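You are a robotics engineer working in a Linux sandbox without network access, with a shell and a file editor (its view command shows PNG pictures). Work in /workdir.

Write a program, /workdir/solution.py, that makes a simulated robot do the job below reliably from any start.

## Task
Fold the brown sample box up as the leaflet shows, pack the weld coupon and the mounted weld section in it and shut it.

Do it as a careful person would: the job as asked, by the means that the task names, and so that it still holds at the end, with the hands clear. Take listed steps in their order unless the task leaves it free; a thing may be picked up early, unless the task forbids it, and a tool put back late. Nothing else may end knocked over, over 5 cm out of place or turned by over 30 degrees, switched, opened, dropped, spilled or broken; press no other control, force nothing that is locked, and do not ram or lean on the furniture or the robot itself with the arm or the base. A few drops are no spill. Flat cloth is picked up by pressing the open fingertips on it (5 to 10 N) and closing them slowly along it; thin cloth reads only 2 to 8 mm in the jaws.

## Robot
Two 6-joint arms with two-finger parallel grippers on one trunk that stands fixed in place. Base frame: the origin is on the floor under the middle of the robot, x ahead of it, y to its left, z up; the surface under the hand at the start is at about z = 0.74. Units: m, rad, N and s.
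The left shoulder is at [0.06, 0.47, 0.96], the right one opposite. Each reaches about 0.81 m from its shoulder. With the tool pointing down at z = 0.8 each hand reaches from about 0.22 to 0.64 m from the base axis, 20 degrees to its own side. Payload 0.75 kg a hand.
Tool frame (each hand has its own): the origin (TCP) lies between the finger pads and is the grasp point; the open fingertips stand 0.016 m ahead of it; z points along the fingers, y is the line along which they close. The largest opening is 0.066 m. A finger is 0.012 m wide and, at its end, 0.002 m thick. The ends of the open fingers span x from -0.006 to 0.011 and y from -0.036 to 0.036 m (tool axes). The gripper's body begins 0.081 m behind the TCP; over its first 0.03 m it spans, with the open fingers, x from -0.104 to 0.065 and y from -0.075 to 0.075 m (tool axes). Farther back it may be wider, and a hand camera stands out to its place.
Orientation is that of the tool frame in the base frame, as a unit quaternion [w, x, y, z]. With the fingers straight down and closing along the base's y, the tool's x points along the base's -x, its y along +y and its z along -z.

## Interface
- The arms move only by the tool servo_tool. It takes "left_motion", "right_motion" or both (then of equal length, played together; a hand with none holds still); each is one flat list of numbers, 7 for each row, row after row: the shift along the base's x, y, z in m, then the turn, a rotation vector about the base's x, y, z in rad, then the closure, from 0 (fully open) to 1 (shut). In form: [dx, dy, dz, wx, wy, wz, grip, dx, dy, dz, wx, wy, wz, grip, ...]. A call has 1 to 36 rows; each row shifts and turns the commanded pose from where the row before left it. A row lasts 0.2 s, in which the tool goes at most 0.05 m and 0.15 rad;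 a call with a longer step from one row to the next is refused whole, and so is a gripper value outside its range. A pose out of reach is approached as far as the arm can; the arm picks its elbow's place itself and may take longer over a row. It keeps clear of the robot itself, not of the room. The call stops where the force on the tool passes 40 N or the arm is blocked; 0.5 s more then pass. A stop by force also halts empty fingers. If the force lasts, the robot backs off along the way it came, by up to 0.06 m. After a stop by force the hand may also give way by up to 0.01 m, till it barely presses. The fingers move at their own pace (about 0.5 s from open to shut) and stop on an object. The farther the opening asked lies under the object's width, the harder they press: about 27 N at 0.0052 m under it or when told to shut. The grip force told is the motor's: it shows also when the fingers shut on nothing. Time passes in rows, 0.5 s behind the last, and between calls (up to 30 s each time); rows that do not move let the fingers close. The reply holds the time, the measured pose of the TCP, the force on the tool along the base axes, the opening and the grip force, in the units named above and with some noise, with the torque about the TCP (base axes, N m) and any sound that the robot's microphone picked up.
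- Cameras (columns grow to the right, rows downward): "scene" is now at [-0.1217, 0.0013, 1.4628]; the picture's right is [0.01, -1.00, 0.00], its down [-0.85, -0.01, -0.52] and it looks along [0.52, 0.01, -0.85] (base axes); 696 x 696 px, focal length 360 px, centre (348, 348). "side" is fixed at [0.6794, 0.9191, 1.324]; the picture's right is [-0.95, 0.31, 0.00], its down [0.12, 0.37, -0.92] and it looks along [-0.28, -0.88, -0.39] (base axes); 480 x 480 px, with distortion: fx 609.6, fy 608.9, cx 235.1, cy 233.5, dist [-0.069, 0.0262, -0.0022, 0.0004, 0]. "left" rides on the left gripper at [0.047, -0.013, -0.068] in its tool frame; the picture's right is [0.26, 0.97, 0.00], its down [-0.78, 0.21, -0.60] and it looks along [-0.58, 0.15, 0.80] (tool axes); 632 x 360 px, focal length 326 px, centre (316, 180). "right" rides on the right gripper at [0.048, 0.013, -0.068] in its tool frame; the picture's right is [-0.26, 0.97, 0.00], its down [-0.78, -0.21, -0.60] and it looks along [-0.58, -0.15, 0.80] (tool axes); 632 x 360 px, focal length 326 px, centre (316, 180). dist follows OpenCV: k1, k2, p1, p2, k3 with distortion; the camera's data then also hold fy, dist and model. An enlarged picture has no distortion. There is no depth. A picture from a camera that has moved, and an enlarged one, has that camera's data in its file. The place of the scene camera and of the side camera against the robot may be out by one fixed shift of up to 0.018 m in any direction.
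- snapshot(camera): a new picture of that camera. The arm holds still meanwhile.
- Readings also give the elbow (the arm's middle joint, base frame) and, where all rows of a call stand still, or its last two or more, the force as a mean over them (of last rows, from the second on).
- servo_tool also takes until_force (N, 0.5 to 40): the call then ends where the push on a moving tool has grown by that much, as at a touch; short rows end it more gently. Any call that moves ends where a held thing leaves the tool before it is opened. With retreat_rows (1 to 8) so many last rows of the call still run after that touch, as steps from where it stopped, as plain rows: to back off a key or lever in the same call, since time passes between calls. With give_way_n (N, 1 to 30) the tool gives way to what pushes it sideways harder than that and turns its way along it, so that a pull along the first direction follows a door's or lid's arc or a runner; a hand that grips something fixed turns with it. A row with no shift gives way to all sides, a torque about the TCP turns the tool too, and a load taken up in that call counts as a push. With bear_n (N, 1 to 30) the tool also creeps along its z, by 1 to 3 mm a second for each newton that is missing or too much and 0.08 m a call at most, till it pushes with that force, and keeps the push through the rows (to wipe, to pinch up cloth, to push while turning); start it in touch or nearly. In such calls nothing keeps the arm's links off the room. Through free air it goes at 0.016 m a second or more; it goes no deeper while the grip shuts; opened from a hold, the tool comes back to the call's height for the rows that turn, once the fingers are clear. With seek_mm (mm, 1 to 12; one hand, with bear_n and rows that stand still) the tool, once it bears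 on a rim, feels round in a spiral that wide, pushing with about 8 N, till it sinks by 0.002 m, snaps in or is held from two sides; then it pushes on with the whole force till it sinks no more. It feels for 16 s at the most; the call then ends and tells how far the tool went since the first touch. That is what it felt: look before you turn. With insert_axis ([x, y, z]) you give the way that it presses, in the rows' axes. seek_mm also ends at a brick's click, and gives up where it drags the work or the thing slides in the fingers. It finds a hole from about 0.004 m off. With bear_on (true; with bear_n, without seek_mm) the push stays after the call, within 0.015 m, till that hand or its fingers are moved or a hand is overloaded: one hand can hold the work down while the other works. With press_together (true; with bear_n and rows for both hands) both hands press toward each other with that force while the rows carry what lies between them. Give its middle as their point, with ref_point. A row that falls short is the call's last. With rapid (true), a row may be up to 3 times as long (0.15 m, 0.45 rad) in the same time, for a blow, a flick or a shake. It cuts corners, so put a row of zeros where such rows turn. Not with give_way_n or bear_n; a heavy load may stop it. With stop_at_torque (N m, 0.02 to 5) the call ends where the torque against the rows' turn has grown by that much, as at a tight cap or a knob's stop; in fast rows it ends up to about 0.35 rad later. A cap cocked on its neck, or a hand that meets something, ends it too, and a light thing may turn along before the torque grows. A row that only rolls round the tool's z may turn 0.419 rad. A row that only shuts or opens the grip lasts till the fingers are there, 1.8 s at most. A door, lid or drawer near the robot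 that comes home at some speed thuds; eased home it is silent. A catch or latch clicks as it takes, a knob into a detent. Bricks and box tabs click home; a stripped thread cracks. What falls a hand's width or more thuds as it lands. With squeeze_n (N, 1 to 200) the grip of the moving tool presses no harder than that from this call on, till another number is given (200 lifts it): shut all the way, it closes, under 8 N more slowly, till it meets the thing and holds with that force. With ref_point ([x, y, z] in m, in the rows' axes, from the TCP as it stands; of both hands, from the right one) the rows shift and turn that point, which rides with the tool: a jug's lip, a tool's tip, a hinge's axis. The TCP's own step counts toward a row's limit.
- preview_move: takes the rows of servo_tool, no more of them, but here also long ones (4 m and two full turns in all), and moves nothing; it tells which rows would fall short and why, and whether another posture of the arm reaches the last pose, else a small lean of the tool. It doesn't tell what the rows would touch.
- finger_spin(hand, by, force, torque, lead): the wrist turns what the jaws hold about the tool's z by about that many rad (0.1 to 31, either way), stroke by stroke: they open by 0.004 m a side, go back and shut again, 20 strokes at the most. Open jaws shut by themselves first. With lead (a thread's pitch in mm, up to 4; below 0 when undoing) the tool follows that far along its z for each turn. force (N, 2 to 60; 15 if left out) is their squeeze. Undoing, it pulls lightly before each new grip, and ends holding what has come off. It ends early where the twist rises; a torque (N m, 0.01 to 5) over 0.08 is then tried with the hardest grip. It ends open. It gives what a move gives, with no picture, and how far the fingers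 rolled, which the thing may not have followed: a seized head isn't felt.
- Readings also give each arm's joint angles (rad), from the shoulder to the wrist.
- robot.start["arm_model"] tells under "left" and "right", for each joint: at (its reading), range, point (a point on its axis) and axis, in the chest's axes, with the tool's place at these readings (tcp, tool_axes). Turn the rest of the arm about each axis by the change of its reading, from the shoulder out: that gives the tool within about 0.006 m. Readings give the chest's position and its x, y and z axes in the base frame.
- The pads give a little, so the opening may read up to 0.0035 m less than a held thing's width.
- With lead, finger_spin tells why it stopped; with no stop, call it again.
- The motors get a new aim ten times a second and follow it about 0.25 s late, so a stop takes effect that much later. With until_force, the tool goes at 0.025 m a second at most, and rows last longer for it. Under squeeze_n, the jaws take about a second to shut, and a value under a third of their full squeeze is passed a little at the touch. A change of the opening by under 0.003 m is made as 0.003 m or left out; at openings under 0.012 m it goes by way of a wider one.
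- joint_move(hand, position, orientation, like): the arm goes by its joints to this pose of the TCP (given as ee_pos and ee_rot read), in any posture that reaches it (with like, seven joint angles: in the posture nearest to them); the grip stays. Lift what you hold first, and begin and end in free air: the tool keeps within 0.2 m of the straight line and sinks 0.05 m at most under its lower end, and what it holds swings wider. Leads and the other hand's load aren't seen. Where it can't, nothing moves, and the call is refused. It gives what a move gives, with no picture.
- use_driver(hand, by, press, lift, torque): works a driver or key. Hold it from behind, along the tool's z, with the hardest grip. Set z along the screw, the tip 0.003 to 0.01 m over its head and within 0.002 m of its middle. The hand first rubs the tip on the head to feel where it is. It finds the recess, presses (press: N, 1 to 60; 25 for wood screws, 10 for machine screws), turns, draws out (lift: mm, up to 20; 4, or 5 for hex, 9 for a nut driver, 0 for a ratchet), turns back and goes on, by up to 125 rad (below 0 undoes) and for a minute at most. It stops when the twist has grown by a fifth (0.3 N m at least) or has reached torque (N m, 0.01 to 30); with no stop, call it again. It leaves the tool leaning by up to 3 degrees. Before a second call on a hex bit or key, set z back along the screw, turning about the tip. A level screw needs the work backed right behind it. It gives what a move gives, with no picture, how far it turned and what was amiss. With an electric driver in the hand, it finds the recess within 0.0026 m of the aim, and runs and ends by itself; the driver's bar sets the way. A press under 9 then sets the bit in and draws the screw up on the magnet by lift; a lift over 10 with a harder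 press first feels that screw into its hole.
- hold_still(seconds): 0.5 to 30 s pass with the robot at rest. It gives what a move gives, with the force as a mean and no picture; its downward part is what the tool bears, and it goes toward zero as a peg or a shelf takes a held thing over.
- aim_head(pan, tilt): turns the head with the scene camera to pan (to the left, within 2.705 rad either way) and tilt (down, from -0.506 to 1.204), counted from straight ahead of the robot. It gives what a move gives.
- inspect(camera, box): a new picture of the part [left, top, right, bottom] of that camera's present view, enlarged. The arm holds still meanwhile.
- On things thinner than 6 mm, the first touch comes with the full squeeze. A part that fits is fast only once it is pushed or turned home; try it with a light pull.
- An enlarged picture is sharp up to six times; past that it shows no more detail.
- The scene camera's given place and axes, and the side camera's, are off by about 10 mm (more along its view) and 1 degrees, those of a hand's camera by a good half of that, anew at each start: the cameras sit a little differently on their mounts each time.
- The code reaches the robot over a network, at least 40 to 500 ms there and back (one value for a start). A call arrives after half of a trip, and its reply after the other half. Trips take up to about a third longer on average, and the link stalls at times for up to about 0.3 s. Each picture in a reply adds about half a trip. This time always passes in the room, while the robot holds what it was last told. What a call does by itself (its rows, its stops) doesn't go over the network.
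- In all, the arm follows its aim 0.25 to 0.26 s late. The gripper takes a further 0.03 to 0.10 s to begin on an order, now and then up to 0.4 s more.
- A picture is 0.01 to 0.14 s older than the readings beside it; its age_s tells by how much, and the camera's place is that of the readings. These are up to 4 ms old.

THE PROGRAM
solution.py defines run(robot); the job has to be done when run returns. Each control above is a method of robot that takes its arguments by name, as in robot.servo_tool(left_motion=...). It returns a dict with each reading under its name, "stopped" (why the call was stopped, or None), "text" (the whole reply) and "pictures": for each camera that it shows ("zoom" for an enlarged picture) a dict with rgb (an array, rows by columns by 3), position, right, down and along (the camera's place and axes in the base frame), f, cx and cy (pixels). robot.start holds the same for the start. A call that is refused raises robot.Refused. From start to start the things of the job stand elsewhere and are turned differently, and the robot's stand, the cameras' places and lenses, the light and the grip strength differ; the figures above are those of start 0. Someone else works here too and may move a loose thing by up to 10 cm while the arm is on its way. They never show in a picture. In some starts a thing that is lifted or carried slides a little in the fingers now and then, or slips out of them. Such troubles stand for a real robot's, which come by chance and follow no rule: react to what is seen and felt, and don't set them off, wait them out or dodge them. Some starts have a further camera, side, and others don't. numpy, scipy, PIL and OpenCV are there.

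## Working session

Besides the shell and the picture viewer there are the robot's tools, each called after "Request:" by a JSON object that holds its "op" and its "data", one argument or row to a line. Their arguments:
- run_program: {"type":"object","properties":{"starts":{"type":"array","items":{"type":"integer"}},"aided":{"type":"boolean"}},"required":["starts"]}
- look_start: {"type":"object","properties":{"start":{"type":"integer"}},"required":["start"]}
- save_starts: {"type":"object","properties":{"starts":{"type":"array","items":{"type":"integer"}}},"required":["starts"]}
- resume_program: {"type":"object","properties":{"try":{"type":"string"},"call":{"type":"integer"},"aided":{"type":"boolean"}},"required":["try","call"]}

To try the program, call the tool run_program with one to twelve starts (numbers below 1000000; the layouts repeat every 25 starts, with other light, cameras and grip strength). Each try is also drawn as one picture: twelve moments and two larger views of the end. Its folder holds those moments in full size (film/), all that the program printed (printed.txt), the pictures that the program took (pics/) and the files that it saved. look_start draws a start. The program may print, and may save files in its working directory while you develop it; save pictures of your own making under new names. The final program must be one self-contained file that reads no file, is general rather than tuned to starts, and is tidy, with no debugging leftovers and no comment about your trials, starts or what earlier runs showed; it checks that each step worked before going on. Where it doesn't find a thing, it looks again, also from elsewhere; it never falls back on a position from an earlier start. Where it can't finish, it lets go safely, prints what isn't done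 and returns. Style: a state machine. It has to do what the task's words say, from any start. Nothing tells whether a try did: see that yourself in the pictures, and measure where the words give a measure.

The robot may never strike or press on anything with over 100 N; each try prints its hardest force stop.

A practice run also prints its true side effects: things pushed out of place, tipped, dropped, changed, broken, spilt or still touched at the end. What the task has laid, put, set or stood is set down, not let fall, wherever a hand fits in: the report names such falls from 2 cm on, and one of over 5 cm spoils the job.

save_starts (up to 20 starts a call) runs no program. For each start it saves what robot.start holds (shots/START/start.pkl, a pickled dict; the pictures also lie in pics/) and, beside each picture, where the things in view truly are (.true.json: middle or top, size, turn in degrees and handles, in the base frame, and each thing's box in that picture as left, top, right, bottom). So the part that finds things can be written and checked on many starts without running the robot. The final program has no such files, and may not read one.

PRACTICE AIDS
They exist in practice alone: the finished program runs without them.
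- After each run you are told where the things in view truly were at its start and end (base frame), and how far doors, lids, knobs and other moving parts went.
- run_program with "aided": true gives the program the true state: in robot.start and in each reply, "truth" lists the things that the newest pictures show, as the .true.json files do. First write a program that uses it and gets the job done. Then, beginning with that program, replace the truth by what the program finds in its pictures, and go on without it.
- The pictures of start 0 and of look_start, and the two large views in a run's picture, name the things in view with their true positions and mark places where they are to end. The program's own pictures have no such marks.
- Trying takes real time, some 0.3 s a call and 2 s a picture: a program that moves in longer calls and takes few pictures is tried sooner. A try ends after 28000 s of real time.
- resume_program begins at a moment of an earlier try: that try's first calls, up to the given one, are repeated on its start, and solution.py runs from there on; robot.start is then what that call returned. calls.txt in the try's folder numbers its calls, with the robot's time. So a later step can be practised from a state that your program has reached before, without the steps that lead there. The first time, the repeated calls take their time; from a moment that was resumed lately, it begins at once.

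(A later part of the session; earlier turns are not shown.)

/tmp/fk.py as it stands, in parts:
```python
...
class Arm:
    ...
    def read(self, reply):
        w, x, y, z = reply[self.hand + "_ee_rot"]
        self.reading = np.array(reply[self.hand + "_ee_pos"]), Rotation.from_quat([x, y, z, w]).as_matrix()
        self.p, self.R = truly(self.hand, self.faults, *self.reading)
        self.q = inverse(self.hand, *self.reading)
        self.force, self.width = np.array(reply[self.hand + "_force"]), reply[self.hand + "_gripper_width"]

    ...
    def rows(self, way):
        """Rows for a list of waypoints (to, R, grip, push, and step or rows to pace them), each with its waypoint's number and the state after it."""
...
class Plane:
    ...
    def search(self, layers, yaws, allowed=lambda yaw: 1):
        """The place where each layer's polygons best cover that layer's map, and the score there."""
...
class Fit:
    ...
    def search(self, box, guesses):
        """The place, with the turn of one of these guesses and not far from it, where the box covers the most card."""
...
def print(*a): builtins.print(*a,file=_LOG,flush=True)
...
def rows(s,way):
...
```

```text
truly, at the end (base frame, m): brown sample box middle [0.464, -0.015, 0.741], turned 96.0 degrees; weld coupon middle [0.432, -0.047, 0.752], turned 96.0 degrees; brown sample box inside top [0.463, -0.015, 0.743], turned 96.0 degrees; mounted weld section middle [0.689, -0.087, 0.749], turned -149.0 degrees; brown sample box left lid wing middle [0.304, -0.119, 0.828], turned to 91.1 degrees (shut 90.0, open 0.0); brown sample box lid flap middle [0.236, -0.04, 0.883], turned to 68.4 degrees (shut 90.0, open 0.0); brown sample box right lid wing middle [0.285, 0.051, 0.828], turned to 97.1 degrees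 (shut 90.0, open 0.0); sample box leaflet middle [0.65, -0.361, 0.873], turned -114.0 degrees; brown sample box left back ear middle [0.392, -0.088, 0.766], turned to 87.1 degrees (shut 90.0, open 0.0); brown sample box lid middle [0.284, -0.035, 0.812], turned to 21.3 degrees (shut 90.0, open 0.0)
truly, parts that move: brown sample box back wall turns from 90 (shut) to 0 (open) degrees: -0 at the start, -2.6 to 55.1 on the way, 22 at the end; brown sample box left back ear turns from 90 (shut) to 0 (open) degrees: 0 at the start, -66 to 150.1 on the way, 87.1 at the end; brown sample box left side turns from 90 (shut) to 0 (open) degrees: 0 at the start, 0 to 156.9 on the way, 89.4 at the end; brown sample box inner wall turns from 90 (shut) to 0 (open) degrees: 0 at the start, 0 to 109.1 on the way, 90.3 at the end; brown sample box right front ear turns from 90 (shut) to 0 (open) degrees: -0 at the start, -67.9 to 155.5 on the way, 89.6 at the end; brown sample box wall top turns from 90 (shut) to 0 (open) degrees: -0 at the start, -0.1 to 99 on the way, 88.8 at the end; brown sample box front wall turns from 90 (shut) to 0 (open) degrees: -0 at the start, -0 to 90.7 on the way, 89.4 at the end; brown sample box lid turns from 90 (shut) to 0 (open) degrees: 0 at the start, 0 to 56.4 on the way, 21.3 at the end

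start 120: the program ran to its end; ended at 1692 s after 843 calls; force stops 0; side effects: none; picture: runs/059_start120/film.png
truly, at the start (base frame, m): brown sample box middle [0.378, -0.14, 0.741], turned 128.0 degrees; weld coupon middle [0.557, 0.194, 0.749], turned 22.0 degrees; brown sample box inside top [0.377, -0.141, 0.743], turned 128.0 degrees; mounted weld section middle [0.592, 0.088, 0.749], turned 29.0 degrees; brown sample box right side middle [0.307, -0.049, 0.741], turned to 0.0 degrees (shut 90.0, open 0.0); brown sample box back wall middle [0.294, -0.205, 0.741], turned to -0.0 degrees (shut 90.0, open 0.0); brown sample box right back ear middle [0.224, -0.113, 0.741], turned to 0.0 degrees (shut 90.0, open 0.0); brown sample box front wall middle [0.461, -0.075, 0.741], turned to -0.0 degrees (shut 90.0, open 0.0); brown sample box right front ear middle [0.391, 0.017, 0.741], turned to -0.0 degrees (shut 90.0, open 0.0); brown sample box wall top middle [0.483, -0.058, 0.741], turned to -0.0 degrees (shut 90.0, open 0.0); brown sample box left side middle [0.449, -0.231, 0.741], turned to 0.0 degrees (shut 90.0, open 0.0); brown sample box left back ear middle [0.366, -0.295, 0.741], turned to 0.0 degrees (shut 90.0, open 0.0); brown sample box inner wall middle [0.504, -0.041, 0.741], turned to 0.0 degrees (shut 90.0, open 0.0); brown sample box lid middle [0.215, -0.267, 0.741], turned to 0.0 degrees (shut 90.0, open 0.0); brown sample box right lid wing middle [0.148, -0.185, 0.741], turned to 0.0 degrees (shut 90.0, open 0.0); brown sample box left front ear middle [0.534, -0.165, 0.741], turned to -0.0 degrees (shut 90.0, open 0.0)
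truly, at the end (base frame, m): brown sample box middle [0.481, 0.035, 0.741], turned 160.0 degrees; weld coupon middle [0.522, 0.046, 0.752], turned -19.0 degrees; brown sample box inside top [0.48, 0.034, 0.743], turned 160.0 degrees; mounted weld section middle [0.516, -0.01, 0.752], turned 11.0 degrees; brown sample box right front ear middle [0.448, 0.13, 0.766], turned to 89.6 degrees (shut 90.0, open 0.0)
truly, parts that move: brown sample box right side turns from 90 (shut) to 0 (open) degrees: 0 at the start, 0 to 157.9 on the way, 89.7 at the end; brown sample box back wall turns from 90 (shut) to 0 (open) degrees: -0 at the start, -2.5 to 90.5 on the way, 87.5 at the end; brown sample box right back ear turns from 90 (shut) to 0 (open) degrees: 0 at the start, -68.1 to 141.3 on the way, 89.4 at the end; brown sample box front wall turns from 90 (shut) to 0 (open) degrees: -0 at the start, -0 to 90.6 on the way, 89.4 at the end; brown sample box right front ear turns from 90 (shut) to 0 (open) degrees: -0 at the start, -68.2 to 153.9 on the way, 89.6 at the end; brown sample box wall top turns from 90 (shut) to 0 (open) degrees: -0 at the start, -0.1 to 97.9 on the way, 94 at the end; brown sample box left side turns from 90 (shut) to 0 (open) degrees: 0 at the start, 0 to 158.7 on the way, 89.5 at the end; brown sample box left back ear turns from 90 (shut) to 0 (open) degrees: 0 at the start, -71.2 to 146.4 on the way, 89.4 at the end

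start 122: the program ran to its end; ended at 1543 s after 750 calls; force stops 0; side effects: none; picture: runs/059_start122/film.png
truly, at the start (base frame, m): brown sample box middle [0.308, 0.006, 0.741], turned 160.0 degrees; weld coupon middle [0.266, 0.298, 0.749], turned -58.0 degrees; brown sample box inside top [0.307, 0.004, 0.743], turned 160.0 degrees; mounted weld section middle [0.561, 0.234, 0.749], turned -172.0 degrees; brown sample box left side middle [0.416, -0.035, 0.741], turned to 0.0 degrees (shut 90.0, open 0.0); brown sample box back wall middle [0.271, -0.094, 0.741], turned to -0.0 degrees (shut 90.0, open 0.0); brown sample box left back ear middle [0.379, -0.133, 0.741], turned to 0.0 degrees (shut 90.0, open 0.0); brown sample box front wall middle [0.345, 0.105, 0.741], turned to -0.0 degrees (shut 90.0, open 0.0); brown sample box left front ear middle [0.454, 0.066, 0.741], turned to -0.0 degrees (shut 90.0, open 0.0); brown sample box wall top middle [0.355, 0.13, 0.741], turned to -0.0 degrees (shut 90.0, open 0.0); brown sample box inner wall middle [0.364, 0.156, 0.741], turned to -0.0 degrees (shut 90.0, open 0.0); brown sample box right side middle [0.2, 0.046, 0.741], turned to 0.0 degrees (shut 90.0, open 0.0); brown sample box lid middle [0.236, -0.188, 0.741], turned to -0.0 degrees (shut 90.0, open 0.0); brown sample box right front ear middle [0.237, 0.147, 0.741], turned to -0.0 degrees (shut 90.0, open 0.0); brown sample box left lid wing middle [0.334, -0.228, 0.741], turned to 0.0 degrees (shut 90.0, open 0.0); brown sample box lid flap middle [0.202, -0.278, 0.741], turned to 0.0 degrees (shut 90.0, open 0.0)
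truly, at the end (base frame, m): brown sample box middle [0.44, -0.021, 0.741], turned 12.0 degrees; weld coupon middle [0.474, -0.005, 0.752], turned 132.0 degrees; brown sample box inside top [0.439, -0.019, 0.743], turned 12.0 degrees; mounted weld section middle [0.403, -0.051, 0.752], turned 106.0 degrees; brown sample box left front ear middle [0.394, -0.111, 0.766], turned to 89.6 degrees (shut 90.0, open 0.0); brown sample box wall top middle [0.455, -0.098, 0.789], turned to 94.7 degrees (shut 90.0, open 0.0)
truly, parts that move: brown sample box left side turns from 90 (shut) to 0 (open) degrees: 0 at the start, 0 to 159.9 on the way, 89.6 at the end; brown sample box back wall turns from 90 (shut) to 0 (open) degrees: -0 at the start, -2.6 to 90.5 on the way, 87.4 at the end; brown sample box left back ear turns from 90 (shut) to 0 (open) degrees: 0 at the start, -74.8 to 143.5 on the way, 89.4 at the end; brown sample box front wall turns from 90 (shut) to 0 (open) degrees: -0 at the start, -0 to 90.9 on the way, 89.4 at the end; brown sample box left front ear turns from 90 (shut) to 0 (open) degrees: -0 at the start, -74.8 to 154.2 on the way, 89.6 at the end; brown sample box wall top turns from 90 (shut) to 0 (open) degrees: -0 at the start, -0.1 to 98.4 on the way, 94.7 at the end; brown sample box inner wall turns from 90 (shut) to 0 (open) degrees: -0 at the start, -0 to 109.5 on the way, 84.4 at the end; brown sample box right side turns from 90 (shut) to 0 (open) degrees: 0 at the start, 0 to 153.1 on the way, 89.8 at the end

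start 123: the program ran to its end; ended at 1837 s after 882 calls; force stops 0; side effects: none; picture: runs/059_start123/film.png
truly, at the start (base frame, m): brown sample box middle [0.353, -0.002, 0.741], turned -166.0 degrees; weld coupon middle [0.408, 0.263, 0.749], turned -159.0 degrees; brown sample box inside top [0.354, -0.003, 0.743], turned -166.0 degrees; mounted weld section middle [0.501, 0.241, 0.749], turned -51.0 degrees; brown sample box right side middle [0.241, -0.03, 0.741], turned to 0.0 degrees (shut 90.0, open 0.0); brown sample box right back ear middle [0.267, -0.132, 0.741], turned to 0.0 degrees (shut 90.0, open 0.0); brown sample box back wall middle [0.379, -0.104, 0.741], turned to -0.0 degrees (shut 90.0, open 0.0); brown sample box inner wall middle [0.314, 0.153, 0.741], turned to 0.0 degrees (shut 90.0, open 0.0); brown sample box right front ear middle [0.215, 0.074, 0.741], turned to -0.0 degrees (shut 90.0, open 0.0); brown sample box left front ear middle [0.439, 0.131, 0.741], turned to -0.0 degrees (shut 90.0, open 0.0); brown sample box front wall middle [0.327, 0.101, 0.741], turned to -0.0 degrees (shut 90.0, open 0.0); brown sample box wall top middle [0.32, 0.127, 0.741], turned to -0.0 degrees (shut 90.0, open 0.0); brown sample box right lid wing middle [0.303, -0.231, 0.741], turned to 0.0 degrees (shut 90.0, open 0.0); brown sample box lid middle [0.404, -0.202, 0.741], turned to 0.0 degrees (shut 90.0, open 0.0); brown sample box left side middle [0.465, 0.027, 0.741], turned to 0.0 degrees (shut 90.0, open 0.0); brown sample box left back ear middle [0.491, -0.075, 0.741], turned to 0.0 degrees (shut 90.0, open 0.0)
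truly, at the end (base frame, m): brown sample box middle [0.374, 0.047, 0.741], turned -6.0 degrees; weld coupon middle [0.353, 0.086, 0.752], turned 175.0 degrees; brown sample box inside top [0.374, 0.048, 0.743], turned -6.0 degrees; mounted weld section middle [0.419, 0.024, 0.752], turned -92.0 degrees; brown sample box left back ear middle [0.317, 0.131, 0.766], turned to 89.4 degrees (shut 90.0, open 0.0); brown sample box back wall middle [0.382, 0.129, 0.766], turned to 87.5 degrees (shut 90.0, open 0.0); brown sample box right back ear middle [0.446, 0.119, 0.766], turned to 89.4 degrees (shut 90.0, open 0.0)
truly, parts that move: brown sample box right side turns from 90 (shut) to 0 (open) degrees: 0 at the start, -0.1 to 146.9 on the way, 89.6 at the end; brown sample box right back ear turns from 90 (shut) to 0 (open) degrees: 0 at the start, -28 to 143.2 on the way, 89.4 at the end; brown sample box back wall turns from 90 (shut) to 0 (open) degrees: -0 at the start, -2.5 to 90.5 on the way, 87.5 at the end; brown sample box inner wall turns from 90 (shut) to 0 (open) degrees: 0 at the start, 0 to 109.3 on the way, 86.1 at the end; brown sample box right front ear turns from 90 (shut) to 0 (open) degrees: -0 at the start, -28.1 to 152.5 on the way, 89.6 at the end; brown sample box left front ear turns from 90 (shut) to 0 (open) degrees: -0 at the start, -69.9 to 156.1 on the way, 89.6 at the end; brown sample box front wall turns from 90 (shut) to 0 (open) degrees: -0 at the start, -0 to 90.6 on the way, 89.4 at the end; brown sample box wall top turns from 90 (shut) to 0 (open) degrees: -0 at the start, -0.2 to 98.5 on the way, 93 at the end

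start 124: the program ran to its end; ended at 1444 s after 735 calls; force stops 0; side effects: none; picture: runs/059_start124/film.png
truly, at the start (base frame, m): brown sample box middle [0.464, -0.066, 0.741], turned 174.0 degrees; weld coupon middle [0.471, 0.224, 0.749], turned -7.0 degrees; brown sample box inside top [0.464, -0.068, 0.743], turned 174.0 degrees; mounted weld section middle [0.361, 0.294, 0.749], turned 101.0 degrees; brown sample box right front ear middle [0.36, 0.052, 0.741], turned to -0.0 degrees (shut 90.0, open 0.0); brown sample box inner wall middle [0.48, 0.093, 0.741], turned to 0.0 degrees (shut 90.0, open 0.0); brown sample box wall top middle [0.478, 0.066, 0.741], turned to -0.0 degrees (shut 90.0, open 0.0); brown sample box front wall middle [0.475, 0.039, 0.741], turned to -0.0 degrees (shut 90.0, open 0.0); brown sample box right side middle [0.349, -0.055, 0.741], turned to 0.0 degrees (shut 90.0, open 0.0); brown sample box right back ear middle [0.339, -0.16, 0.741], turned to 0.0 degrees (shut 90.0, open 0.0); brown sample box right lid wing middle [0.339, -0.264, 0.741], turned to 0.0 degrees (shut 90.0, open 0.0); brown sample box back wall middle [0.454, -0.172, 0.741], turned to -0.0 degrees (shut 90.0, open 0.0); brown sample box left front ear middle [0.59, 0.029, 0.741], turned to -0.0 degrees (shut 90.0, open 0.0); brown sample box lid middle [0.444, -0.272, 0.741], turned to 0.0 degrees (shut 90.0, open 0.0); brown sample box left side middle [0.58, -0.078, 0.741], turned to 0.0 degrees (shut 90.0, open 0.0)
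truly, at the end (base frame, m): brown sample box middle [0.439, 0.001, 0.741], turned 17.0 degrees; weld coupon middle [0.454, 0.044, 0.752], turned -162.0 degrees; brown sample box inside top [0.438, 0.003, 0.743], turned 17.0 degrees; mounted weld section middle [0.388, 0.019, 0.752], turned 119.0 degrees; brown sample box left front ear middle [0.402, -0.092, 0.766], turned to 89.6 degrees (shut 90.0, open 0.0)
truly, parts that move: brown sample box right front ear turns from 90 (shut) to 0 (open) degrees: -0 at the start, -51.8 to 151.2 on the way, 89.6 at the end; brown sample box inner wall turns from 90 (shut) to 0 (open) degrees: 0 at the start, 0 to 109.5 on the way, 84.3 at the end; brown sample box wall top turns from 90 (shut) to 0 (open) degrees: -0 at the start, -0.1 to 98.4 on the way, 94.8 at the end; brown sample box front wall turns from 90 (shut) to 0 (open) degrees: -0 at the start, -0 to 90.6 on the way, 89.4 at the end; brown sample box right side turns from 90 (shut) to 0 (open) degrees: 0 at the start, 0 to 152.8 on the way, 89.8 at the end; brown sample box right back ear turns from 90 (shut) to 0 (open) degrees: 0 at the start, -51.8 to 146.7 on the way, 89.4 at the end; brown sample box right lid wing turns from 90 (shut) to 0 (open) degrees: 0 at the start, 0 to 160.3 on the way, 94.4 at the end; brown sample box back wall turns from 90 (shut) to 0 (open) degrees: -0 at the start, -2.6 to 90.5 on the way, 87.6 at the end

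start 100: the program ran to its end; ended at 1997 s after 932 calls; force stops 1, the hardest at 48 N; side effects: none; picture: runs/059_start100/film.png
truly, at the start (base frame, m): brown sample box middle [0.432, -0.221, 0.741], turned 137.0 degrees; weld coupon middle [0.432, 0.088, 0.749], turned -180.0 degrees; brown sample box inside top [0.43, -0.223, 0.743], turned 137.0 degrees; mounted weld section middle [0.384, 0.005, 0.749], turned 178.0 degrees; brown sample box right front ear middle [0.421, -0.064, 0.741], turned to -0.0 degrees (shut 90.0, open 0.0); sample box leaflet middle [0.556, -0.446, 0.873], turned -137.0 degrees; brown sample box right side middle [0.347, -0.142, 0.741], turned to 0.0 degrees (shut 90.0, open 0.0); brown sample box back wall middle [0.359, -0.299, 0.741], turned to -0.0 degrees (shut 90.0, open 0.0); brown sample box left back ear middle [0.444, -0.377, 0.741], turned to 0.0 degrees (shut 90.0, open 0.0); brown sample box left side middle [0.516, -0.301, 0.741], turned to 0.0 degrees (shut 90.0, open 0.0); brown sample box lid middle [0.29, -0.372, 0.741], turned to 0.0 degrees (shut 90.0, open 0.0); brown sample box wall top middle [0.523, -0.124, 0.741], turned to -0.0 degrees (shut 90.0, open 0.0); brown sample box front wall middle [0.504, -0.144, 0.741], turned to -0.0 degrees (shut 90.0, open 0.0); brown sample box left lid wing middle [0.365, -0.446, 0.741], turned to 0.0 degrees (shut 90.0, open 0.0); brown sample box inner wall middle [0.541, -0.105, 0.741], turned to 0.0 degrees (shut 90.0, open 0.0); brown sample box right back ear middle [0.275, -0.219, 0.741], turned to 0.0 degrees (shut 90.0, open 0.0)
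truly, at the end (base frame, m): brown sample box middle [0.481, 0.032, 0.741], turned 163.0 degrees; weld coupon middle [0.499, 0.034, 0.752], turned -152.0 degrees; brown sample box inside top [0.481, 0.03, 0.743], turned 163.0 degrees; mounted weld section middle [0.445, 0.063, 0.752], turned 161.0 degrees; sample box leaflet middle [0.556, -0.446, 0.873], turned -137.0 degrees; brown sample box right front ear middle [0.445, 0.126, 0.766], turned to 89.6 degrees (shut 90.0, open 0.0)
truly, parts that move: brown sample box right front ear turns from 90 (shut) to 0 (open) degrees: -0 at the start, -56.4 to 154.2 on the way, 89.6 at the end; brown sample box right side turns from 90 (shut) to 0 (open) degrees: 0 at the start, 0 to 154 on the way, 89.8 at the end; brown sample box back wall turns from 90 (shut) to 0 (open) degrees: -0 at the start, -2.6 to 90.5 on the way, 87.5 at the end; brown sample box left back ear turns from 90 (shut) to 0 (open) degrees: 0 at the start, -33.8 to 146 on the way, 89.4 at the end; brown sample box left side turns from 90 (shut) to 0 (open) degrees: 0 at the start, 0 to 148.1 on the way, 89.7 at the end; brown sample box lid turns from 90 (shut) to 0 (open) degrees: 0 at the start, 0 to 94.9 on the way, 94.9 at the end; brown sample box wall top turns from 90 (shut) to 0 (open) degrees: -0 at the start, -0.6 to 98.6 on the way, 94.7 at the end; brown sample box front wall turns from 90 (shut) to 0 (open) degrees: -0 at the start, -0.1 to 90.6 on the way, 89.4 at the end
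```

```bash
cd /workdir/dev; cat sum.py; for d in ../runs/059_start*; do echo "== $d"; grep -n "^[a-zA-Z]\|NEAR\|MOVED\|AGAIN\|MISSING\|heard\|seek\|Nudge" $d/out.txt | cut -c1-190 | sed 's/ perform.*heard/ heard/'; done
```

```text
"""sum.py RUNPREFIX [n]: one line per job"""
import sys,glob,re
for R in sorted(glob.glob(f'/workdir/runs/{sys.argv[1]}*')):
    print('==',R[14:]); line=''
    for l in open(R+'/out.txt'):
        if l[0].isdigit(): continue
        l=l.strip()
        if l.startswith('do '):
            if line: print(line)
            w=l.split(' |')[0]; w=re.sub(r' [lr] dir.*','',w); w=re.sub(r' cpu=\d+| move the box','',w); line=w[3:].replace('right ','R').replace('left ','L')
        elif l.startswith('look'): line+=' => '+' '.join(l.split()[2:])
        else: line+=' !'+l[:150]
    print(line)
== ../runs/059_start100
235:weld coupon: the weld coupon is not in the jaws
447:491 heard: click, click
696:back wall: stopped in row 7 (left hand): the held thing left the tool; the commanded pose is now the measured one
761:weld coupon: stopped in row 2 (left hand): the force on the tool passed its limit at 48 N (the readings are from after the stop); the commanded pose is now the measured one
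789:  do 849 t=1832 cpu=241 Nudge nudge the weld coupon 2.4 (460,24,123)  r dir-60 tilt30 q[43 53 64 17 35 122] | l dir150 tilt30 q[-37 43 85 -38 38 -8] |
868:done: the box is folded, packed and shut
== ../runs/059_start102
336:374 heard: click, click
338:inner wall: stopped in row 3 (left hand): the force on the tool passed its limit at 40 N (the readings are from after the stop); the commanded pose is now the measured one
587:weld coupon: stopped in row 2 (left hand): the force on the tool passed its limit at 40 N (the readings are from after the stop); the commanded pose is now the measured one
598:weld coupon: stopped in row 6 (left hand): the held thing left the tool; the commanded pose is now the measured one
708:done: the box is folded, packed and shut
== ../runs/059_start105
325:362 heard: click, click
327:inner wall: stopped in row 3 (right hand): the force on the tool passed its limit at 40 N (the readings are from after the stop); the commanded pose is now the measured one
681:done: the box is folded, packed and shut
== ../runs/059_start107
313:349 heard: click, click
634:done: the box is folded, packed and shut
== ../runs/059_start110
347:385 heard: click, click
672:done: the box is folded, packed and shut
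== ../runs/059_start114
374:414 heard: click, click
717:done: the box is folded, packed and shut
== ../runs/059_start115
302:337 heard: click, click
488:right wing: stopped in row 5 (left hand): the force on the tool passed its limit at 40 N (the readings are from after the stop); the commanded pose is now the measured one
648:done: the box is folded, packed and shut
== ../runs/059_start117
91:mounted weld section: the mounted weld section is not in the jaws
136:move the box: stopped in row 1 (left hand): the arm was blocked (hand on the other arm); the commanded pose is now the measured one
151:move the box: stopped in row 4 (right hand): the arm was blocked (hand on the other arm); the commanded pose is now the measured one
436:479 heard: click, click
729:cannot go on: the hands cannot reach the box for 'mounted weld section'
733:not done: pack the mounted weld section, shut the box
== ../runs/059_start120
423:472 heard: click, click
776:done: the box is folded, packed and shut
== ../runs/059_start122
340:377 heard: click, click
599:weld coupon: stopped in row 9 (left hand): the held thing left the tool; the commanded pose is now the measured one
695:done: the box is folded, packed and shut
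== ../runs/059_start123
103:mounted weld section: stopped in row 6 (left hand): the held thing left the tool; the commanded pose is now the measured one
451:494 heard: click, click
820:done: the box is folded, packed and shut
== ../runs/059_start124
320:357 heard: click, click
679:done: the box is folded, packed and shut
```

```bash
cd /workdir/dev; f=../runs/059_start117/out.txt; sed -n '60,160p' $f | cut -c1-200
```

```text
86 touch l[47 105 15] e[2 2 2] F[1 0 2]  
87 settle l[46 104 14] e[1 1 0] F[1 0 2]  
88 touch l[45 101 6] e[0 -2 -2] F[5 -7 3]  
89 touch l[44 102 5] e[-1 -1 1] F[6 -7 5] box=(441,-14,175.0,0) 
90 touch l[43 104 5] e[-2 1 4] F[6 -8 6] box=(442,-16,175.0,0) 
91 press l[42 104 5] e[-3 1 0] F[0 1 25] box=(443,-16,175.0,0) 
92 press l[42 104 5] e[-3 1 0] F[1 -1 18]  
93 touch r[2 330 8] e[2 -1 0] F[0 0 2]  
94 settle r[1 331 8] e[1 0 -1] F[2 1 2]  
95 touch r[1 332 2] e[1 1 0] F[2 1 3]  
96 touch r[1 331 0] e[1 1 0] F[4 3 8]  
97 touch r[1 331 0] e[1 1 3] F[7 4 14]  
98 meet_edge r[0 331 0] e[0 1 0] F[1 0 -2]  
99 meet_edge r[0 330 0] e[-1 0 0] F[3 3 5] | l[42 104 5] e[-3 1 0] F[-2 2 18]  
100 meet_edge r[0 330 0] e[-1 1 0] F[7 5 7] | l[42 104 5] e[-3 1 0] F[-4 5 19]  
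101 meet_edge r[0 324 0] e[0 -4 0] F[5 4 4] | l[42 104 5] e[-3 1 0] F[-1 -1 19]  
102 meet_edge r[0 324 0] e[0 1 0] F[5 9 4] | l[42 104 5] e[-3 1 0] F[-3 0 18] box=(442,-16,176.0,0) 
103 meet_edge r[-1 324 0] e[-1 1 0] F[4 10 3] | l[42 104 5] e[-3 1 0] F[1 -6 19]  
104 perform r[-2 236 161] e[-1 3 -3] F[6 10 8] lid=56.2 fl=2.9 box=(441,-14,176.0,0) 
105 perform   
106 perform r[-3 235 162] e[-2 2 -1] F[-3 -1 -1] | l[42 103 5] e[-3 0 0] F[1 -2 28] box=(441,-14,177.0,0) 
107 let_go r[-4 284 180] e[-1 -1 -2] F[-6 -3 -2] lid=22.2 fl=1.2 
108 let_go l[44 101 23] e[2 -2 -2] F[-2 4 -3] box=(440,-13,176.0,0) 
109 leave r[-3 284 181] e[0 -1 -2] F[-4 -3 -2] | l[43 103 123] e[1 -1 3] F[-3 5 -2]  
110 travel r[130 449 271] e[1 -2 -3] F[-3 -1 1] | l[211 -420 273] e[-1 -1 -1] F[-4 1 1]  
  look 112 (441,-15,176)  lid=22 | err(0,1,-0.0) 
  do 112 t=246 cpu=29 Transfer mounted weld section 6.1 (441,-15,176)  r dir-146 tilt30 q[35 62 49 -4 39 7] |
113 travel r[-185 65 108] e[1 -1 0] F[7 6 1]  
115 perform r[-184 65 10] e[3 0 -2] F[7 5 2]  
116 settle r[-188 65 12] e[-2 -1 0] F[1 0 2]  
117 perform r[-189 63 10] e[-3 -2 1] F[-2 -1 0]  
mounted weld section: the mounted weld section is not in the jaws
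118 let_go r[-188 62 27] e[1 -1 -2] F[-7 -6 -4]  
119 leave r[-188 62 121] e[0 -2 1] F[0 0 -4]  
120 travel r[147 416 274] e[0 -1 0] F[-4 -1 1]  
  look 122 (441,-15,176)   | err(0,1,-0.0) 
  item 123 mounted weld section (674,-88,0)  err 15mm -0d tilt 0
  do 123 t=278 cpu=37 Transfer weld coupon 3.3 (441,-15,176)  l dir117 tilt40 q[-23 61 56 -44 40 -107] |
124 travel l[-177 -149 108] e[2 -1 -1] F[7 -3 2]  
126 perform l[-178 -149 12] e[1 -1 -1] F[7 -3 2]  
127 perform l[-181 -149 9] e[-2 -1 0] F[1 0 1] w26  
128 ferry l[-229 -303 23] e[1 -2 -3] F[-10 1 -6] w26  
129 settle l[-230 -303 25] e[0 -2 -1] F[-9 1 -5] w26  
130 touch l[-230 -302 17] e[0 -1 0] F[7 -1 1] w26  
131 settle l[-233 -300 20] e[-3 1 3] F[-1 0 0] w26  
132 touch l[-233 -301 17] e[-4 0 6] F[-1 0 0] w26  
133 touch l[-232 -301 13] e[-3 0 5] F[1 0 1] w26  
134 touch l[-232 -301 10] e[-2 0 4] F[5 -2 3] w26  
135 touch l[-233 -300 9] e[-3 1 7] F[4 0 4] w26  
136 set_down l[-232 -300 9] e[-2 1 0] F[-4 0 -1] w42  
137 let_go l[-232 -299 29] e[0 1 0] F[-7 1 -4] w42  
138 leave l[-233 -300 119] e[-1 0 -1] F[-1 1 -3] w42  
139 travel l[177 -413 274] e[-26 9 0] F[-4 0 1] w42  
140 travel l[202 -423 274] e[-1 -1 0] F[-3 1 1] w42  
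  look 142 (441,-15,176)   | err(0,1,-0.0) 
  item 143 weld coupon (695,269,142)  err 2mm 0d tilt 0
  do 143 t=327 cpu=45 Drag move the box 3.3 (441,-15,176) ->(341,-45,236) l dir45 tilt38 q[-50 62 54 -41 69 99] | r dir-135 tilt38 q[39 51 77 6 14 76] |
144 travel l[117 38 105] e[2 -2 -1] F[6 -7 1] | r[-115 40 106] e[0 0 2] F[4 4 0]  
146 touch l[116 39 13] e[1 -1 -1] F[6 -7 2] | r[-115 41 12] e[0 1 0] F[4 4 2]  
147 settle l[113 42 13] e[-2 2 -1] F[-3 3 1]  
148 touch l[112 43 13] e[-3 3 5] F[-1 2 2] | r[-115 40 6] e[0 0 0] F[5 3 2]  
149 touch l[113 42 7] e[-2 2 2] F[3 -4 2] | r[-115 40 4] e[0 0 1] F[5 4 2]  
150 touch l[113 42 6] e[-2 2 4] F[1 -2 5] | r[-116 39 3] e[-1 -1 3] F[4 4 4] box=(441,-12,176.0,0) 
151 touch l[112 42 6] e[-3 2 7] F[7 -8 7]  
152 perform l[111 43 5] e[-4 3 0] F[4 -7 8] | r[-120 36 3] e[-5 -4 0] F[6 5 5] box=(441,-12,177.0,0) 
153 perform l[80 176 6] e[-7 7 0] F[5 -5 6] | r[44 -69 3] e[5 -13 0] F[4 9 8] lid=23.7 box=(348,-40,-116.0,0) left hand out of reach, approached as far as the arm can: row 28 (row 28: joint 2 at its e
154 let_go l[67 168 24] e[-14 -8 -12] F[-6 10 -4] | r[54 -74 28] e[10 -5 -4] F[-5 -8 -4] box=(348,-40,-115.0,0) 
155 leave l[99 94 108] e[-13 10 -12] F[0 0 -3] | r[-120 -16 116] e[-2 -10 -4] F[-1 0 -4]  
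156 travel l[82 95 125] e[428 416 -149] F[8 13 0] | r[-105 -1 133] e[-458 -149 -141] F[-11 1 -4]  left hand out of reach, approached as far as the arm can: row 1 (row 1: the arm would meet the other a
157 home l[91 91 129] e[436 412 -145] F[8 12 2] | r[-104 2 142] e[-457 -146 -132] F[6 -2 -3]  right hand out of reach, approached as far as the arm can: row 4 (row 4: the arm would meet the other arm;
  look 159 (348,-42,244)   | err(1,-0,-0.1) 
  do 159 t=366 cpu=48 Drag move the box 4.3 (348,-42,244) ->(388,-72,294) l dir45 tilt38 q[-52 59 61 -26 26 122] | r dir-135 tilt20 q[38 30 114 35 34 123] |
160 travel l[110 79 139] e[110 -27 35] F[13 8 0] | r[-79 15 146] e[-194 -25 42] F[-15 4 -3]  left hand out of reach, approached as far as the arm can: row 5 (row 5: the arm would meet the other arm; s
161 travel l[111 78 139] e[111 -28 35] F[12 7 0] | r[-78 14 145] e[-193 -26 41] F[-12 3 -3]  
163 touch l[109 79 136] e[109 -27 124] F[11 7 1] | r[-80 13 142] e[-195 -27 130] F[-5 1 1]  left hand out of reach, approached as far as the arm can: row 1 (row 1: the arm would meet the other arm; sh
164 settle l[108 79 135] e[108 -27 123] F[-2 -3 1] | r[-78 13 139] e[-193 -27 127] F[4 -2 -3]  left hand out of reach, approached as far as the arm can: row 1 (row 1: the arm would meet the other arm;
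move the box: stopped in row 1 (left hand): the arm was blocked (hand on the other arm); the commanded pose is now the measured one
165 give_up l[109 79 136] e[0 -1 0] F[-3 -5 -1] | r[-78 13 140] e[0 0 0] F[4 -1 -1]  
166 let_go l[110 79 152] e[1 0 -4] F[0 0 -3] | r[-80 13 158] e[-1 0 -2] F[-2 0 -4]  
167 leave l[87 -57 152] e[1 -1 -3] F[0 0 -3] | r[-85 45 159] e[-1 1 -1] F[-1 0 -3]  
168 travel l[83 -66 169] e[581 -159 -105] F[17 -4 0] | r[-79 35 169] e[-346 290 -105] F[-9 11 -3]  left hand out of reach, approached as far as the arm can: row 1 (row 1: the arm would meet the other 
169 home l[85 -68 181] e[583 -162 -93] F[14 -4 5] | r[-69 36 176] e[-337 291 -98] F[-2 -5 -7]  right hand out of reach, approached as far as the arm can: row 4 (row 4: the arm would meet the other arm
  look 171 (347,-42,244)  Rbe=71 | err(1,-1,-0.3) Rbe:71/0
  do 171 t=384 cpu=51 Drag move the box 4.2 (347,-42,244) ->(387,-72,294) l dir45 tilt38 q[-52 59 61 -26 26 122] | r dir-135 tilt20 q[38 30 114 35 34 123] |
172 travel l[115 72 181] e[115 -34 77] F[11 7 8] | r[-64 20 177] e[-179 -20 72] F[-5 1 -8]  left hand out of reach, approached as far as the arm can: row 1 (row 1: the arm would meet the other arm; sh
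174 touch l[116 73 177] e[116 -33 165] F[10 7 8] | r[-64 19 173] e[-179 -21 161] F[-6 0 -6]  left hand out of reach, approached as far as the arm can: row 1 (row 1: the arm would meet the other arm; s
175 settle l[119 67 171] e[119 -39 158] F[8 2 3] | r[-60 18 165] e[-175 -22 153] F[-13 5 -5]  left hand out of reach, approached as far as the arm can: row 1 (row 1: the arm would meet the other arm; 
176 touch l[119 69 171] e[119 -37 164] F[6 2 4] | r[-62 19 165] e[-177 -21 159] F[-5 2 -4]  the right wrist leant on something, up to 6 N
177 touch l[119 69 169] e[119 -37 166] F[8 2 5] | r[-62 20 165] e[-177 -20 161] F[-6 1 -5]  the right wrist leant on something, up to 4 N
178 touch l[119 69 169] e[119 -37 169] F[7 2 7]  the right wrist leant on something, up to 4 N
179 perform l[119 77 232] e[119 -29 63] F[7 8 3] | r[-64 31 232] e[-179 -9 68] F[0 1 0]  left hand out of reach, approached as far as the arm can: row 4 (row 4: the arm is stretched; short by 0.04 m a
move the box: stopped in row 4 (right hand): the arm was blocked (hand on the other arm); the commanded pose is now the measured one
180 give_up l[119 76 230] e[0 -1 -2] F[9 9 5] | r[-64 30 231] e[0 -1 -1] F[-2 -1 -2]  
181 let_go l[120 73 244] e[0 -3 -6] F[-5 -8 0] | r[-64 28 245] e[0 -2 -6] F[-3 1 -3]  
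182 leave l[89 -69 244] e[-2 -2 -6] F[-7 -1 1] | r[-63 43 245] e[-1 -1 -6] F[-1 2 -3]  
183 travel l[87 -79 243] e[585 -171 -31] F[11 -4 2] | r[-58 33 243] e[-327 286 -31] F[-10 13 -4]  left hand out of reach, approached as far as the arm can: row 1 (row 1: the arm would meet the other a
184 home l[113 -69 286] e[611 -162 12] F[0 -2 5] | r[-25 49 279] e[-294 302 5] F[-7 7 -6]  left hand out of reach, approached as far as the arm can: row 2 (row 2: the arm is stretched; short by 0.013 
  look 186 (347,-42,244)   | err(1,-1,-0.4) Rbe:71/0
  do 187 t=405 cpu=56 Drag move the box 4.2 (347,-42,244) ->(387,-72,294) l dir45 tilt38 q[-52 59 61 -26 26 122] | r dir-135 tilt20 q[38 30 114 35 34 123] |
188 travel l[141 95 266] e[141 -11 161] F[10 3 7] | r[-30 72 265] e[-145 32 161] F[-16 6 -6]  left hand out of reach, approached as far as the arm can: row 4 (row 4: the arm would meet the other arm; 
190 touch l[143 92 251] e[143 -14 238] F[13 5 12] | r[-28 70 250] e[-143 30 237] F[-15 5 -9]  right hand out of reach, approached as far as the arm can: row 1 (row 1: the arm would meet the other arm;
```

```bash
cd /workdir/dev; python3 sum.py 059_start117 | cut -c1-200
```

```text
== 059_start117
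 !calibrated 64 (345,-151,157) (345,-150,157) [[-1.0, 0.0, 0.24], [-0.71, 0.71, 0.22], [0.75, 0.66, -0.77], [0.68, 0.73, -0.73]] [[[0.65, -0.14], [0.48, => (345,-151,157) | err(0,0,-0.0) !item 68 moun
68 t=140 Drag 2.0 (345,-151,157) ->(425,-1,177) => (441,-16,175) | err(0,0,0.3)
83 t=187 RaiseLid lid 0.9 (441,-16,175)  => (441,-15,176) lid=22 | err(0,1,-0.0)
112 t=246 Transfer mounted weld section 6.1 (441,-15,176)  !mounted weld section: the mounted weld section is not in the jaws => (441,-15,176) | err(0,1,-0.0) !item 123 mounted weld section (674,-88,0
123 t=278 Transfer weld coupon 3.3 (441,-15,176)  => (441,-15,176) | err(0,1,-0.0) !item 143 weld coupon (695,269,142)  err 2mm 0d tilt 0
143 t=327 Drag 3.3 (441,-15,176) ->(341,-45,236) => (348,-42,244) | err(1,-0,-0.1)
159 t=366 Drag 4.3 (348,-42,244) ->(388,-72,294) !move the box: stopped in row 1 (left hand): the arm was blocked (hand on the other arm); the commanded pose is now the measured one => (347,-42,244) R
171 t=384 Drag 4.2 (347,-42,244) ->(387,-72,294) !move the box: stopped in row 4 (right hand): the arm was blocked (hand on the other arm); the commanded pose is now the measured one => (347,-42,244) 
187 t=405 Drag 4.2 (347,-42,244) ->(387,-72,294) => (348,-42,244) | err(1,-0,-0.2) Rbe:73/0
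206 t=441 Drag 4.4 (348,-42,244) ->(388,-72,294) => (387,-54,281) Rbe=0 | err(1,-1,-0.1)
221 t=480 Drag 1.8 (387,-54,281) ->(401,-75,306) => (402,-66,295) | err(1,-1,-0.1)
236 t=516 Drag 0.6 (402,-66,295) ->(401,-75,306) => (409,-76,303) | err(1,-2,0.0)
251 t=550 FoldOver Rside 2.4 (409,-76,303)  => (408,-74,302) lid=21 Rs=93 Rfe=-37 Rbe=-36 | err(1,-2,0.0)
295 t=646 Carry 0.0 (408,-74,302) ->(388,-194,322) => (390,-192,322) | err(1,-1,-0.1)
306 t=678 FoldOver Lside 2.8 (390,-192,322)  => (393,-194,321) Ls=90 Lfe=-34 Lbe=-32 | err(0,-1,0.1)
345 t=761 Carry 0.0 (393,-194,321) ->(373,-134,341) => (375,-132,341) | err(1,-2,-0.0)
356 t=787 FoldEar Rfront ear 0.4 (375,-132,341)  => (373,-129,341) Rfe=92 | err(1,-2,0.1)
376 t=840 Carry 0.0 (373,-129,341) ->(413,-129,21) => (412,-125,21) | err(-0,-2,-0.0)
387 t=869 FoldEar Lfront ear 1.1 (412,-125,21)  => (410,-124,21) Lfe=94 | err(-0,-2,0.1)
407 t=920 Carry 0.0 (410,-124,21) ->(410,-64,1) => (411,-61,1) | err(0,-2,-0.1)
418 t=949 FoldOver front wall 0.5 (411,-61,1)  => (407,-58,359) fw=43 | err(0,-2,0.1)
452 t=1017 RollFront inner wall 0.3 (407,-58,359)  => (411,-58,1) fw=90 wt=90 iw=90 Rs=90 | err(-0,-2,0.1)
485 t=1086 SeatTabs tabs 0.0 (411,-58,1)  => (411,-60,1) | err(-0,-2,0.2)
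498 t=1111 Carry 0.4 (411,-60,1) ->(411,-60,171) => (410,-67,171) | err(-0,1,-0.1)
509 t=1149 FoldEar Lback ear 1.0 (410,-67,171)  => (410,-67,171) Lbe=90 | err(-0,1,-0.1)
530 t=1209 Carry 0.3 (410,-67,171) ->(490,-7,41) => (492,-9,42) | err(-1,-2,-0.2)
541 t=1243 FoldEar Rback ear 1.6 (492,-9,42)  => (493,-11,43) Rbe=80 | err(-1,-1,-0.0)
560 t=1294 Carry 0.3 (493,-11,43) ->(573,19,113) => (576,18,113) | err(-1,0,-0.0)
571 t=1326 FoldOver Lwing 0.6 (576,18,113)  => (575,18,112) lid=17 Lw=91 | err(-2,-0,-0.2)
611 t=1406 Carry 0.3 (575,18,112) ->(575,78,142) => (575,78,142) | err(-1,0,0.0)
622 t=1439 FoldOver flap 0.7 (575,78,142)  => (571,81,145) fl=68 | err(-2,-0,-0.1)
662 t=1515 Carry 1.6 (571,81,145) ->(511,-129,75) => (507,-129,75) lid=20 | err(-1,-1,0.1)
673 t=1547 Carry 0.0 (507,-129,75) ->(471,-219,45) => (470,-223,45) fl=69 Lw=86 | err(-1,-1,-0.1) Lw:86/91
685 t=1580 FoldOver Rwing 0.9 (470,-223,45)  => (469,-224,45) Rw=98 | err(-1,-1,0.3) Lw:87/91
725 t=1659 Carry 0.0 (469,-224,45) ->(469,-164,35) => (467,-167,36) | err(-1,-2,0.2) Lw:86/91
736 t=1695 CreaseBack back wall 2.9 (467,-167,36)  => (466,-167,36) bw=21 lid=22 | err(-1,-1,0.2) Lw:87/91
758 t=1750 Carry 0.0 (466,-167,36) ->(466,-17,96) => (465,-17,96) Lbe=83 Lw=91 | err(-2,-1,0.2)
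769 t=1778 Transfer weld coupon 1.5 (465,-17,96)  => (465,-17,96) | err(-1,-1,0.3) !item 788 weld coupon (433,-50,96) in err 2mm 0d tilt 0 !cannot go on: the hands cannot reach the box for 'mounted we
```

```bash
cd /workdir/runs; python3 - <<'EOF'
import glob,re
for R in sorted(glob.glob('05[6-9]_start*')):
    L=open(R+'/out.txt').read().split('\n')
    for i,l in enumerate(L):
        if 'Transfer' in l:
            m=re.search(r'do (\d+).*Transfer (.*?) (\d\.\d) \((.*?)\)\s+(.*)',l)
            j=i+1; rows=[]
            while not L[j].startswith('  look'): rows.append(L[j]); j+=1
            g=[r for r in rows if ' perform ' in r][-1]
            bad=[r[:60] for r in rows if r[0].isalpha()]
            if 'section' in m[2] or bad: print(R[4:],m[1],m[2][:7],m[3],m[5][:42],'|',re.sub(r'^\d+ perform ','',g)[:48],bad or '')
EOF
```

```text
start0 67 mounted 1.6 l dir0 tilt0 q[-56 59 52 0 70 34] | | l[190 -132 5] e[1 -1 -1] F[6 -1 0] w39   
start0 683 mounted 0.5 l dir0 tilt0 q[-23 49 72 0 60 7] | | l[202 239 6] e[0 -1 0] F[0 0 5] w38   
start11 127 mounted 0.3 l dir0 tilt0 q[-32 24 122 0 34 -32] | | l[151 -214 5] e[2 -1 -1] F[2 -1 2] w38   
start11 676 mounted 0.3 l dir-91 tilt15 q[8 39 94 -19 51 -69] | | l[157 465 7] e[1 -1 -1] F[-2 -1 2] w38   
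start20 261 mounted 2.1 l dir153 tilt30 q[-31 58 59 -22 39 43] | | l[21 -241 11] e[-1 0 2] F[9 0 1] w39   
start20 725 mounted 0.3 l dir5 tilt15 q[-12 58 53 -6 54 21] | | l[60 446 3] e[-2 -1 -4] F[-5 -3 3] w38   ['mounted weld section: stopped in row 11 (left hand): the hel']
start9 67 mounted 4.9 l dir167 tilt40 q[-29 65 48 -1 27 1] | | l[-213 -387 10] e[-2 -2 1] F[-3 1 1] w38   
start1 185 mounted 0.4 l dir-140 tilt15 q[-25 48 74 16 50 -65] | | l[-25 -342 7] e[0 0 0] F[1 0 4] w38   
start1 662 mounted 0.2 l dir-37 tilt15 q[-8 55 59 3 51 -10] | | l[378 101 7] e[0 0 0] F[-4 4 4] w38   
start3 628 mounted 0.2 l dir54 tilt15 q[-14 38 96 -4 61 -11] | | l[242 -116 8] e[0 -1 1] F[0 0 8] w38   
start6 584 mounted 0.3 l dir0 tilt0 q[-28 42 85 0 53 -58] | | l[163 -142 4] e[1 1 -2] F[0 0 3] w38   
start9 68 mounted 4.7 l dir167 tilt40 q[-29 65 48 -1 27 1] | | l[-213 -385 12] e[-1 0 3] F[5 -1 2] w38   
start9 781 mounted 1.1 l dir85 tilt30 q[-15 59 55 -12 37 23] | | l[-345 117 7] e[0 -1 -2] F[2 -9 2] w38   
start104 171 mounted 0.2 l dir0 tilt0 q[-27 40 89 0 51 -27] | | l[103 -248 6] e[-1 -1 0] F[0 0 3] w38   
start104 664 mounted 1.5 l dir-160 tilt15 q[1 52 66 -17 63 -81] | | l[427 -4 6] e[-2 2 -2] F[-1 5 2] w38   
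start108 236 mounted 0.6 l dir0 tilt0 q[-30 51 67 0 62 120] | | l[64 -284 4] e[0 -1 -2] F[5 0 3] w38   
start108 682 weld co 0.0 l dir0 tilt0 q[-6 47 74 0 58 8] | | l[360 176 3] e[0 1 -3] F[1 -1 3] w42   ['weld coupon: stopped in row 3 (left hand): the held thing le']
start108 712 mounted 1.6 l dir-17 tilt15 q[-22 50 70 15 52 119] | | l[294 71 6] e[1 1 -1] F[-3 5 2] w39   
start112 606 weld co 0.0 l dir0 tilt0 q[-28 32 106 0 42 -84] | | l[206 -87 5] e[2 1 -1] F[4 1 3] w25   ['weld coupon: stopped in row 16 (left hand): the held thing l']
start112 652 mounted 0.3 l dir0 tilt0 q[-19 43 83 0 54 -19] | | l[-100 -204 8] e[1 0 2] F[0 0 4] w38   
start113 685 mounted 0.3 l dir0 tilt0 q[-26 27 115 0 38 -26] | | l[7 -221 4] e[0 -1 -2] F[0 -1 6] w38   
start116 769 mounted 1.4 l dir165 tilt15 q[-24 56 58 -13 75 -50] | | l[180 66 7] e[-1 0 -1] F[0 0 4] w38   
start118 611 mounted 0.3 l dir0 tilt0 q[-27 54 61 0 65 -57] | | l[88 -165 3] e[2 1 -3] F[1 1 2]   ['mounted weld section: the mounted weld section is not in the']
start118 651 mounted 1.0 l dir-165 tilt15 q[-28 59 52 -1 54 2] | | l[-48 -195 5] e[1 0 -3] F[1 0 4] w38   
start119 157 mounted 0.7 l dir0 tilt0 q[-23 37 95 0 48 -113] | | l[-71 -303 4] e[2 0 -2] F[0 0 4] w38   
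start119 790 mounted 0.3 l dir0 tilt0 q[-3 40 88 0 51 -33] | | l[277 308 5] e[-2 0 -1] F[1 0 2] w37   
start121 115 mounted 0.5 l dir156 tilt15 q[-35 31 109 18 29 -50] | | l[-153 -200 6] e[0 0 -2] F[1 -2 3] w38   
start121 643 mounted 1.0 l dir-45 tilt15 q[-11 57 56 4 52 -13] | | l[368 31 6] e[1 1 -1] F[-4 5 2] w38   
start100 69 mounted 0.7 l dir0 tilt0 q[-55 57 54 0 68 -115] | | l[187 -130 7] e[-2 1 1] F[-5 1 7] w38   
start100 263 weld co 1.1 l dir-139 tilt15 q[-35 56 57 10 54 -38] | | l[125 -221 19] e[-10 7 12] F[2 3 18]   ['weld coupon: the weld coupon is not in the jaws']
start100 780 mounted 0.4 l dir0 tilt0 q[-23 49 71 0 60 -23] | | l[101 -184 7] e[-1 0 1] F[-1 -1 6] w38   
start100 808 weld co 0.3 l dir-132 tilt15 q[-32 60 51 12 59 133] | | l[-48 -186 5] e[1 1 -3] F[7 0 2] w25   ['weld coupon: stopped in row 2 (left hand): the force on the ']
start102 111 mounted 0.2 l dir0 tilt0 q[-24 56 56 0 68 -114] | | l[-259 -157 1] e[2 -3 -5] F[-5 4 -1] w38   
start102 631 weld co 0.0 l dir0 tilt0 q[-15 38 93 0 49 -35] | | l[-334 218 19] e[-1 2 9] F[-3 -4 20]   ['weld coupon: stopped in row 2 (left hand): the force on the ']
start102 642 weld co 0.0 l dir0 tilt0 q[-7 41 87 0 52 -29] | | l[-381 256 4] e[0 -2 -2] F[-1 -5 2] w41   ['weld coupon: stopped in row 6 (left hand): the held thing le']
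start102 686 mounted 0.2 l dir105 tilt15 q[-3 43 84 1 38 -3] | | l[-495 136 6] e[0 -1 -1] F[0 -2 2] w38   
start105 154 mounted 0.3 l dir0 tilt0 q[-45 27 116 0 37 -45] | | l[246 -229 5] e[2 -1 -1] F[1 0 6] w38   
start105 661 mounted 0.8 l dir10 tilt15 q[-7 27 117 27 32 91] | | l[358 281 6] e[0 2 -1] F[-1 2 2] w38   
start107 627 mounted 0.6 l dir149 tilt15 q[-15 45 80 -15 45 -125] | | l[21 -207 7] e[0 3 0] F[3 1 4] w38   
start110 640 mounted 0.1 l dir0 tilt0 q[-19 56 58 0 67 -79] | | l[313 143 4] e[-1 1 -2] F[3 -3 5] w38   
start114 701 mounted 1.4 l dir-162 tilt30 q[-27 51 73 -3 26 5] | | l[21 -212 9] e[-2 0 1] F[3 0 2] w38   
start115 626 mounted 1.2 l dir132 tilt30 q[-7 23 133 -60 35 136] | | l[312 -131 8] e[-1 -1 0] F[2 2 4] w38   
start117 112 mounted 6.1 r dir-146 tilt30 q[35 62 49 -4 39 7] | | r[-189 63 10] e[-3 -2 1] F[-2 -1 0]   ['mounted weld section: the mounted weld section is not in the']
start120 251 mounted 1.3 l dir-177 tilt30 q[-37 55 63 7 32 -12] | | l[27 -238 9] e[1 0 0] F[6 0 1] w38   
start120 745 mounted 1.0 l dir-141 tilt30 q[-19 57 59 16 36 -29] | | l[8 -293 11] e[-2 -1 2] F[5 1 2] w38   
start122 134 mounted 0.4 l dir-159 tilt15 q[-31 49 74 17 52 109] | | l[-250 -190 6] e[2 0 -1] F[1 0 5] w38   
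start122 643 weld co 0.8 l dir-100 tilt15 q[7 42 87 -19 46 -103] | | l[389 306 6] e[-1 0 -1] F[0 -1 4] w25   ['weld coupon: stopped in row 9 (left hand): the held thing le']
start122 676 mounted 1.6 l dir-72 tilt30 q[-4 50 75 -26 31 46] | | l[401 173 8] e[-1 1 -1] F[-2 2 2] w38   
start123 124 mounted 0.9 l dir0 tilt0 q[-28 45 79 0 56 -28] | | l[-204 -192 6] e[2 -1 0] F[0 1 5] w38   ['mounted weld section: stopped in row 6 (left hand): the held']
start123 154 mounted 1.2 l dir0 tilt0 q[-24 41 87 0 52 -24] | | l[-208 -232 5] e[1 0 -1] F[3 -2 2] w38   
start123 802 mounted 0.4 l dir0 tilt0 q[-3 34 102 0 44 -3] | | l[-376 159 5] e[-1 -1 -1] F[0 -3 3] w38   
start124 659 mounted 2.0 l dir123 tilt15 q[-26 31 109 -8 54 -20] | | l[194 218 6] e[0 -2 -1] F[0 1 4] w38   
```

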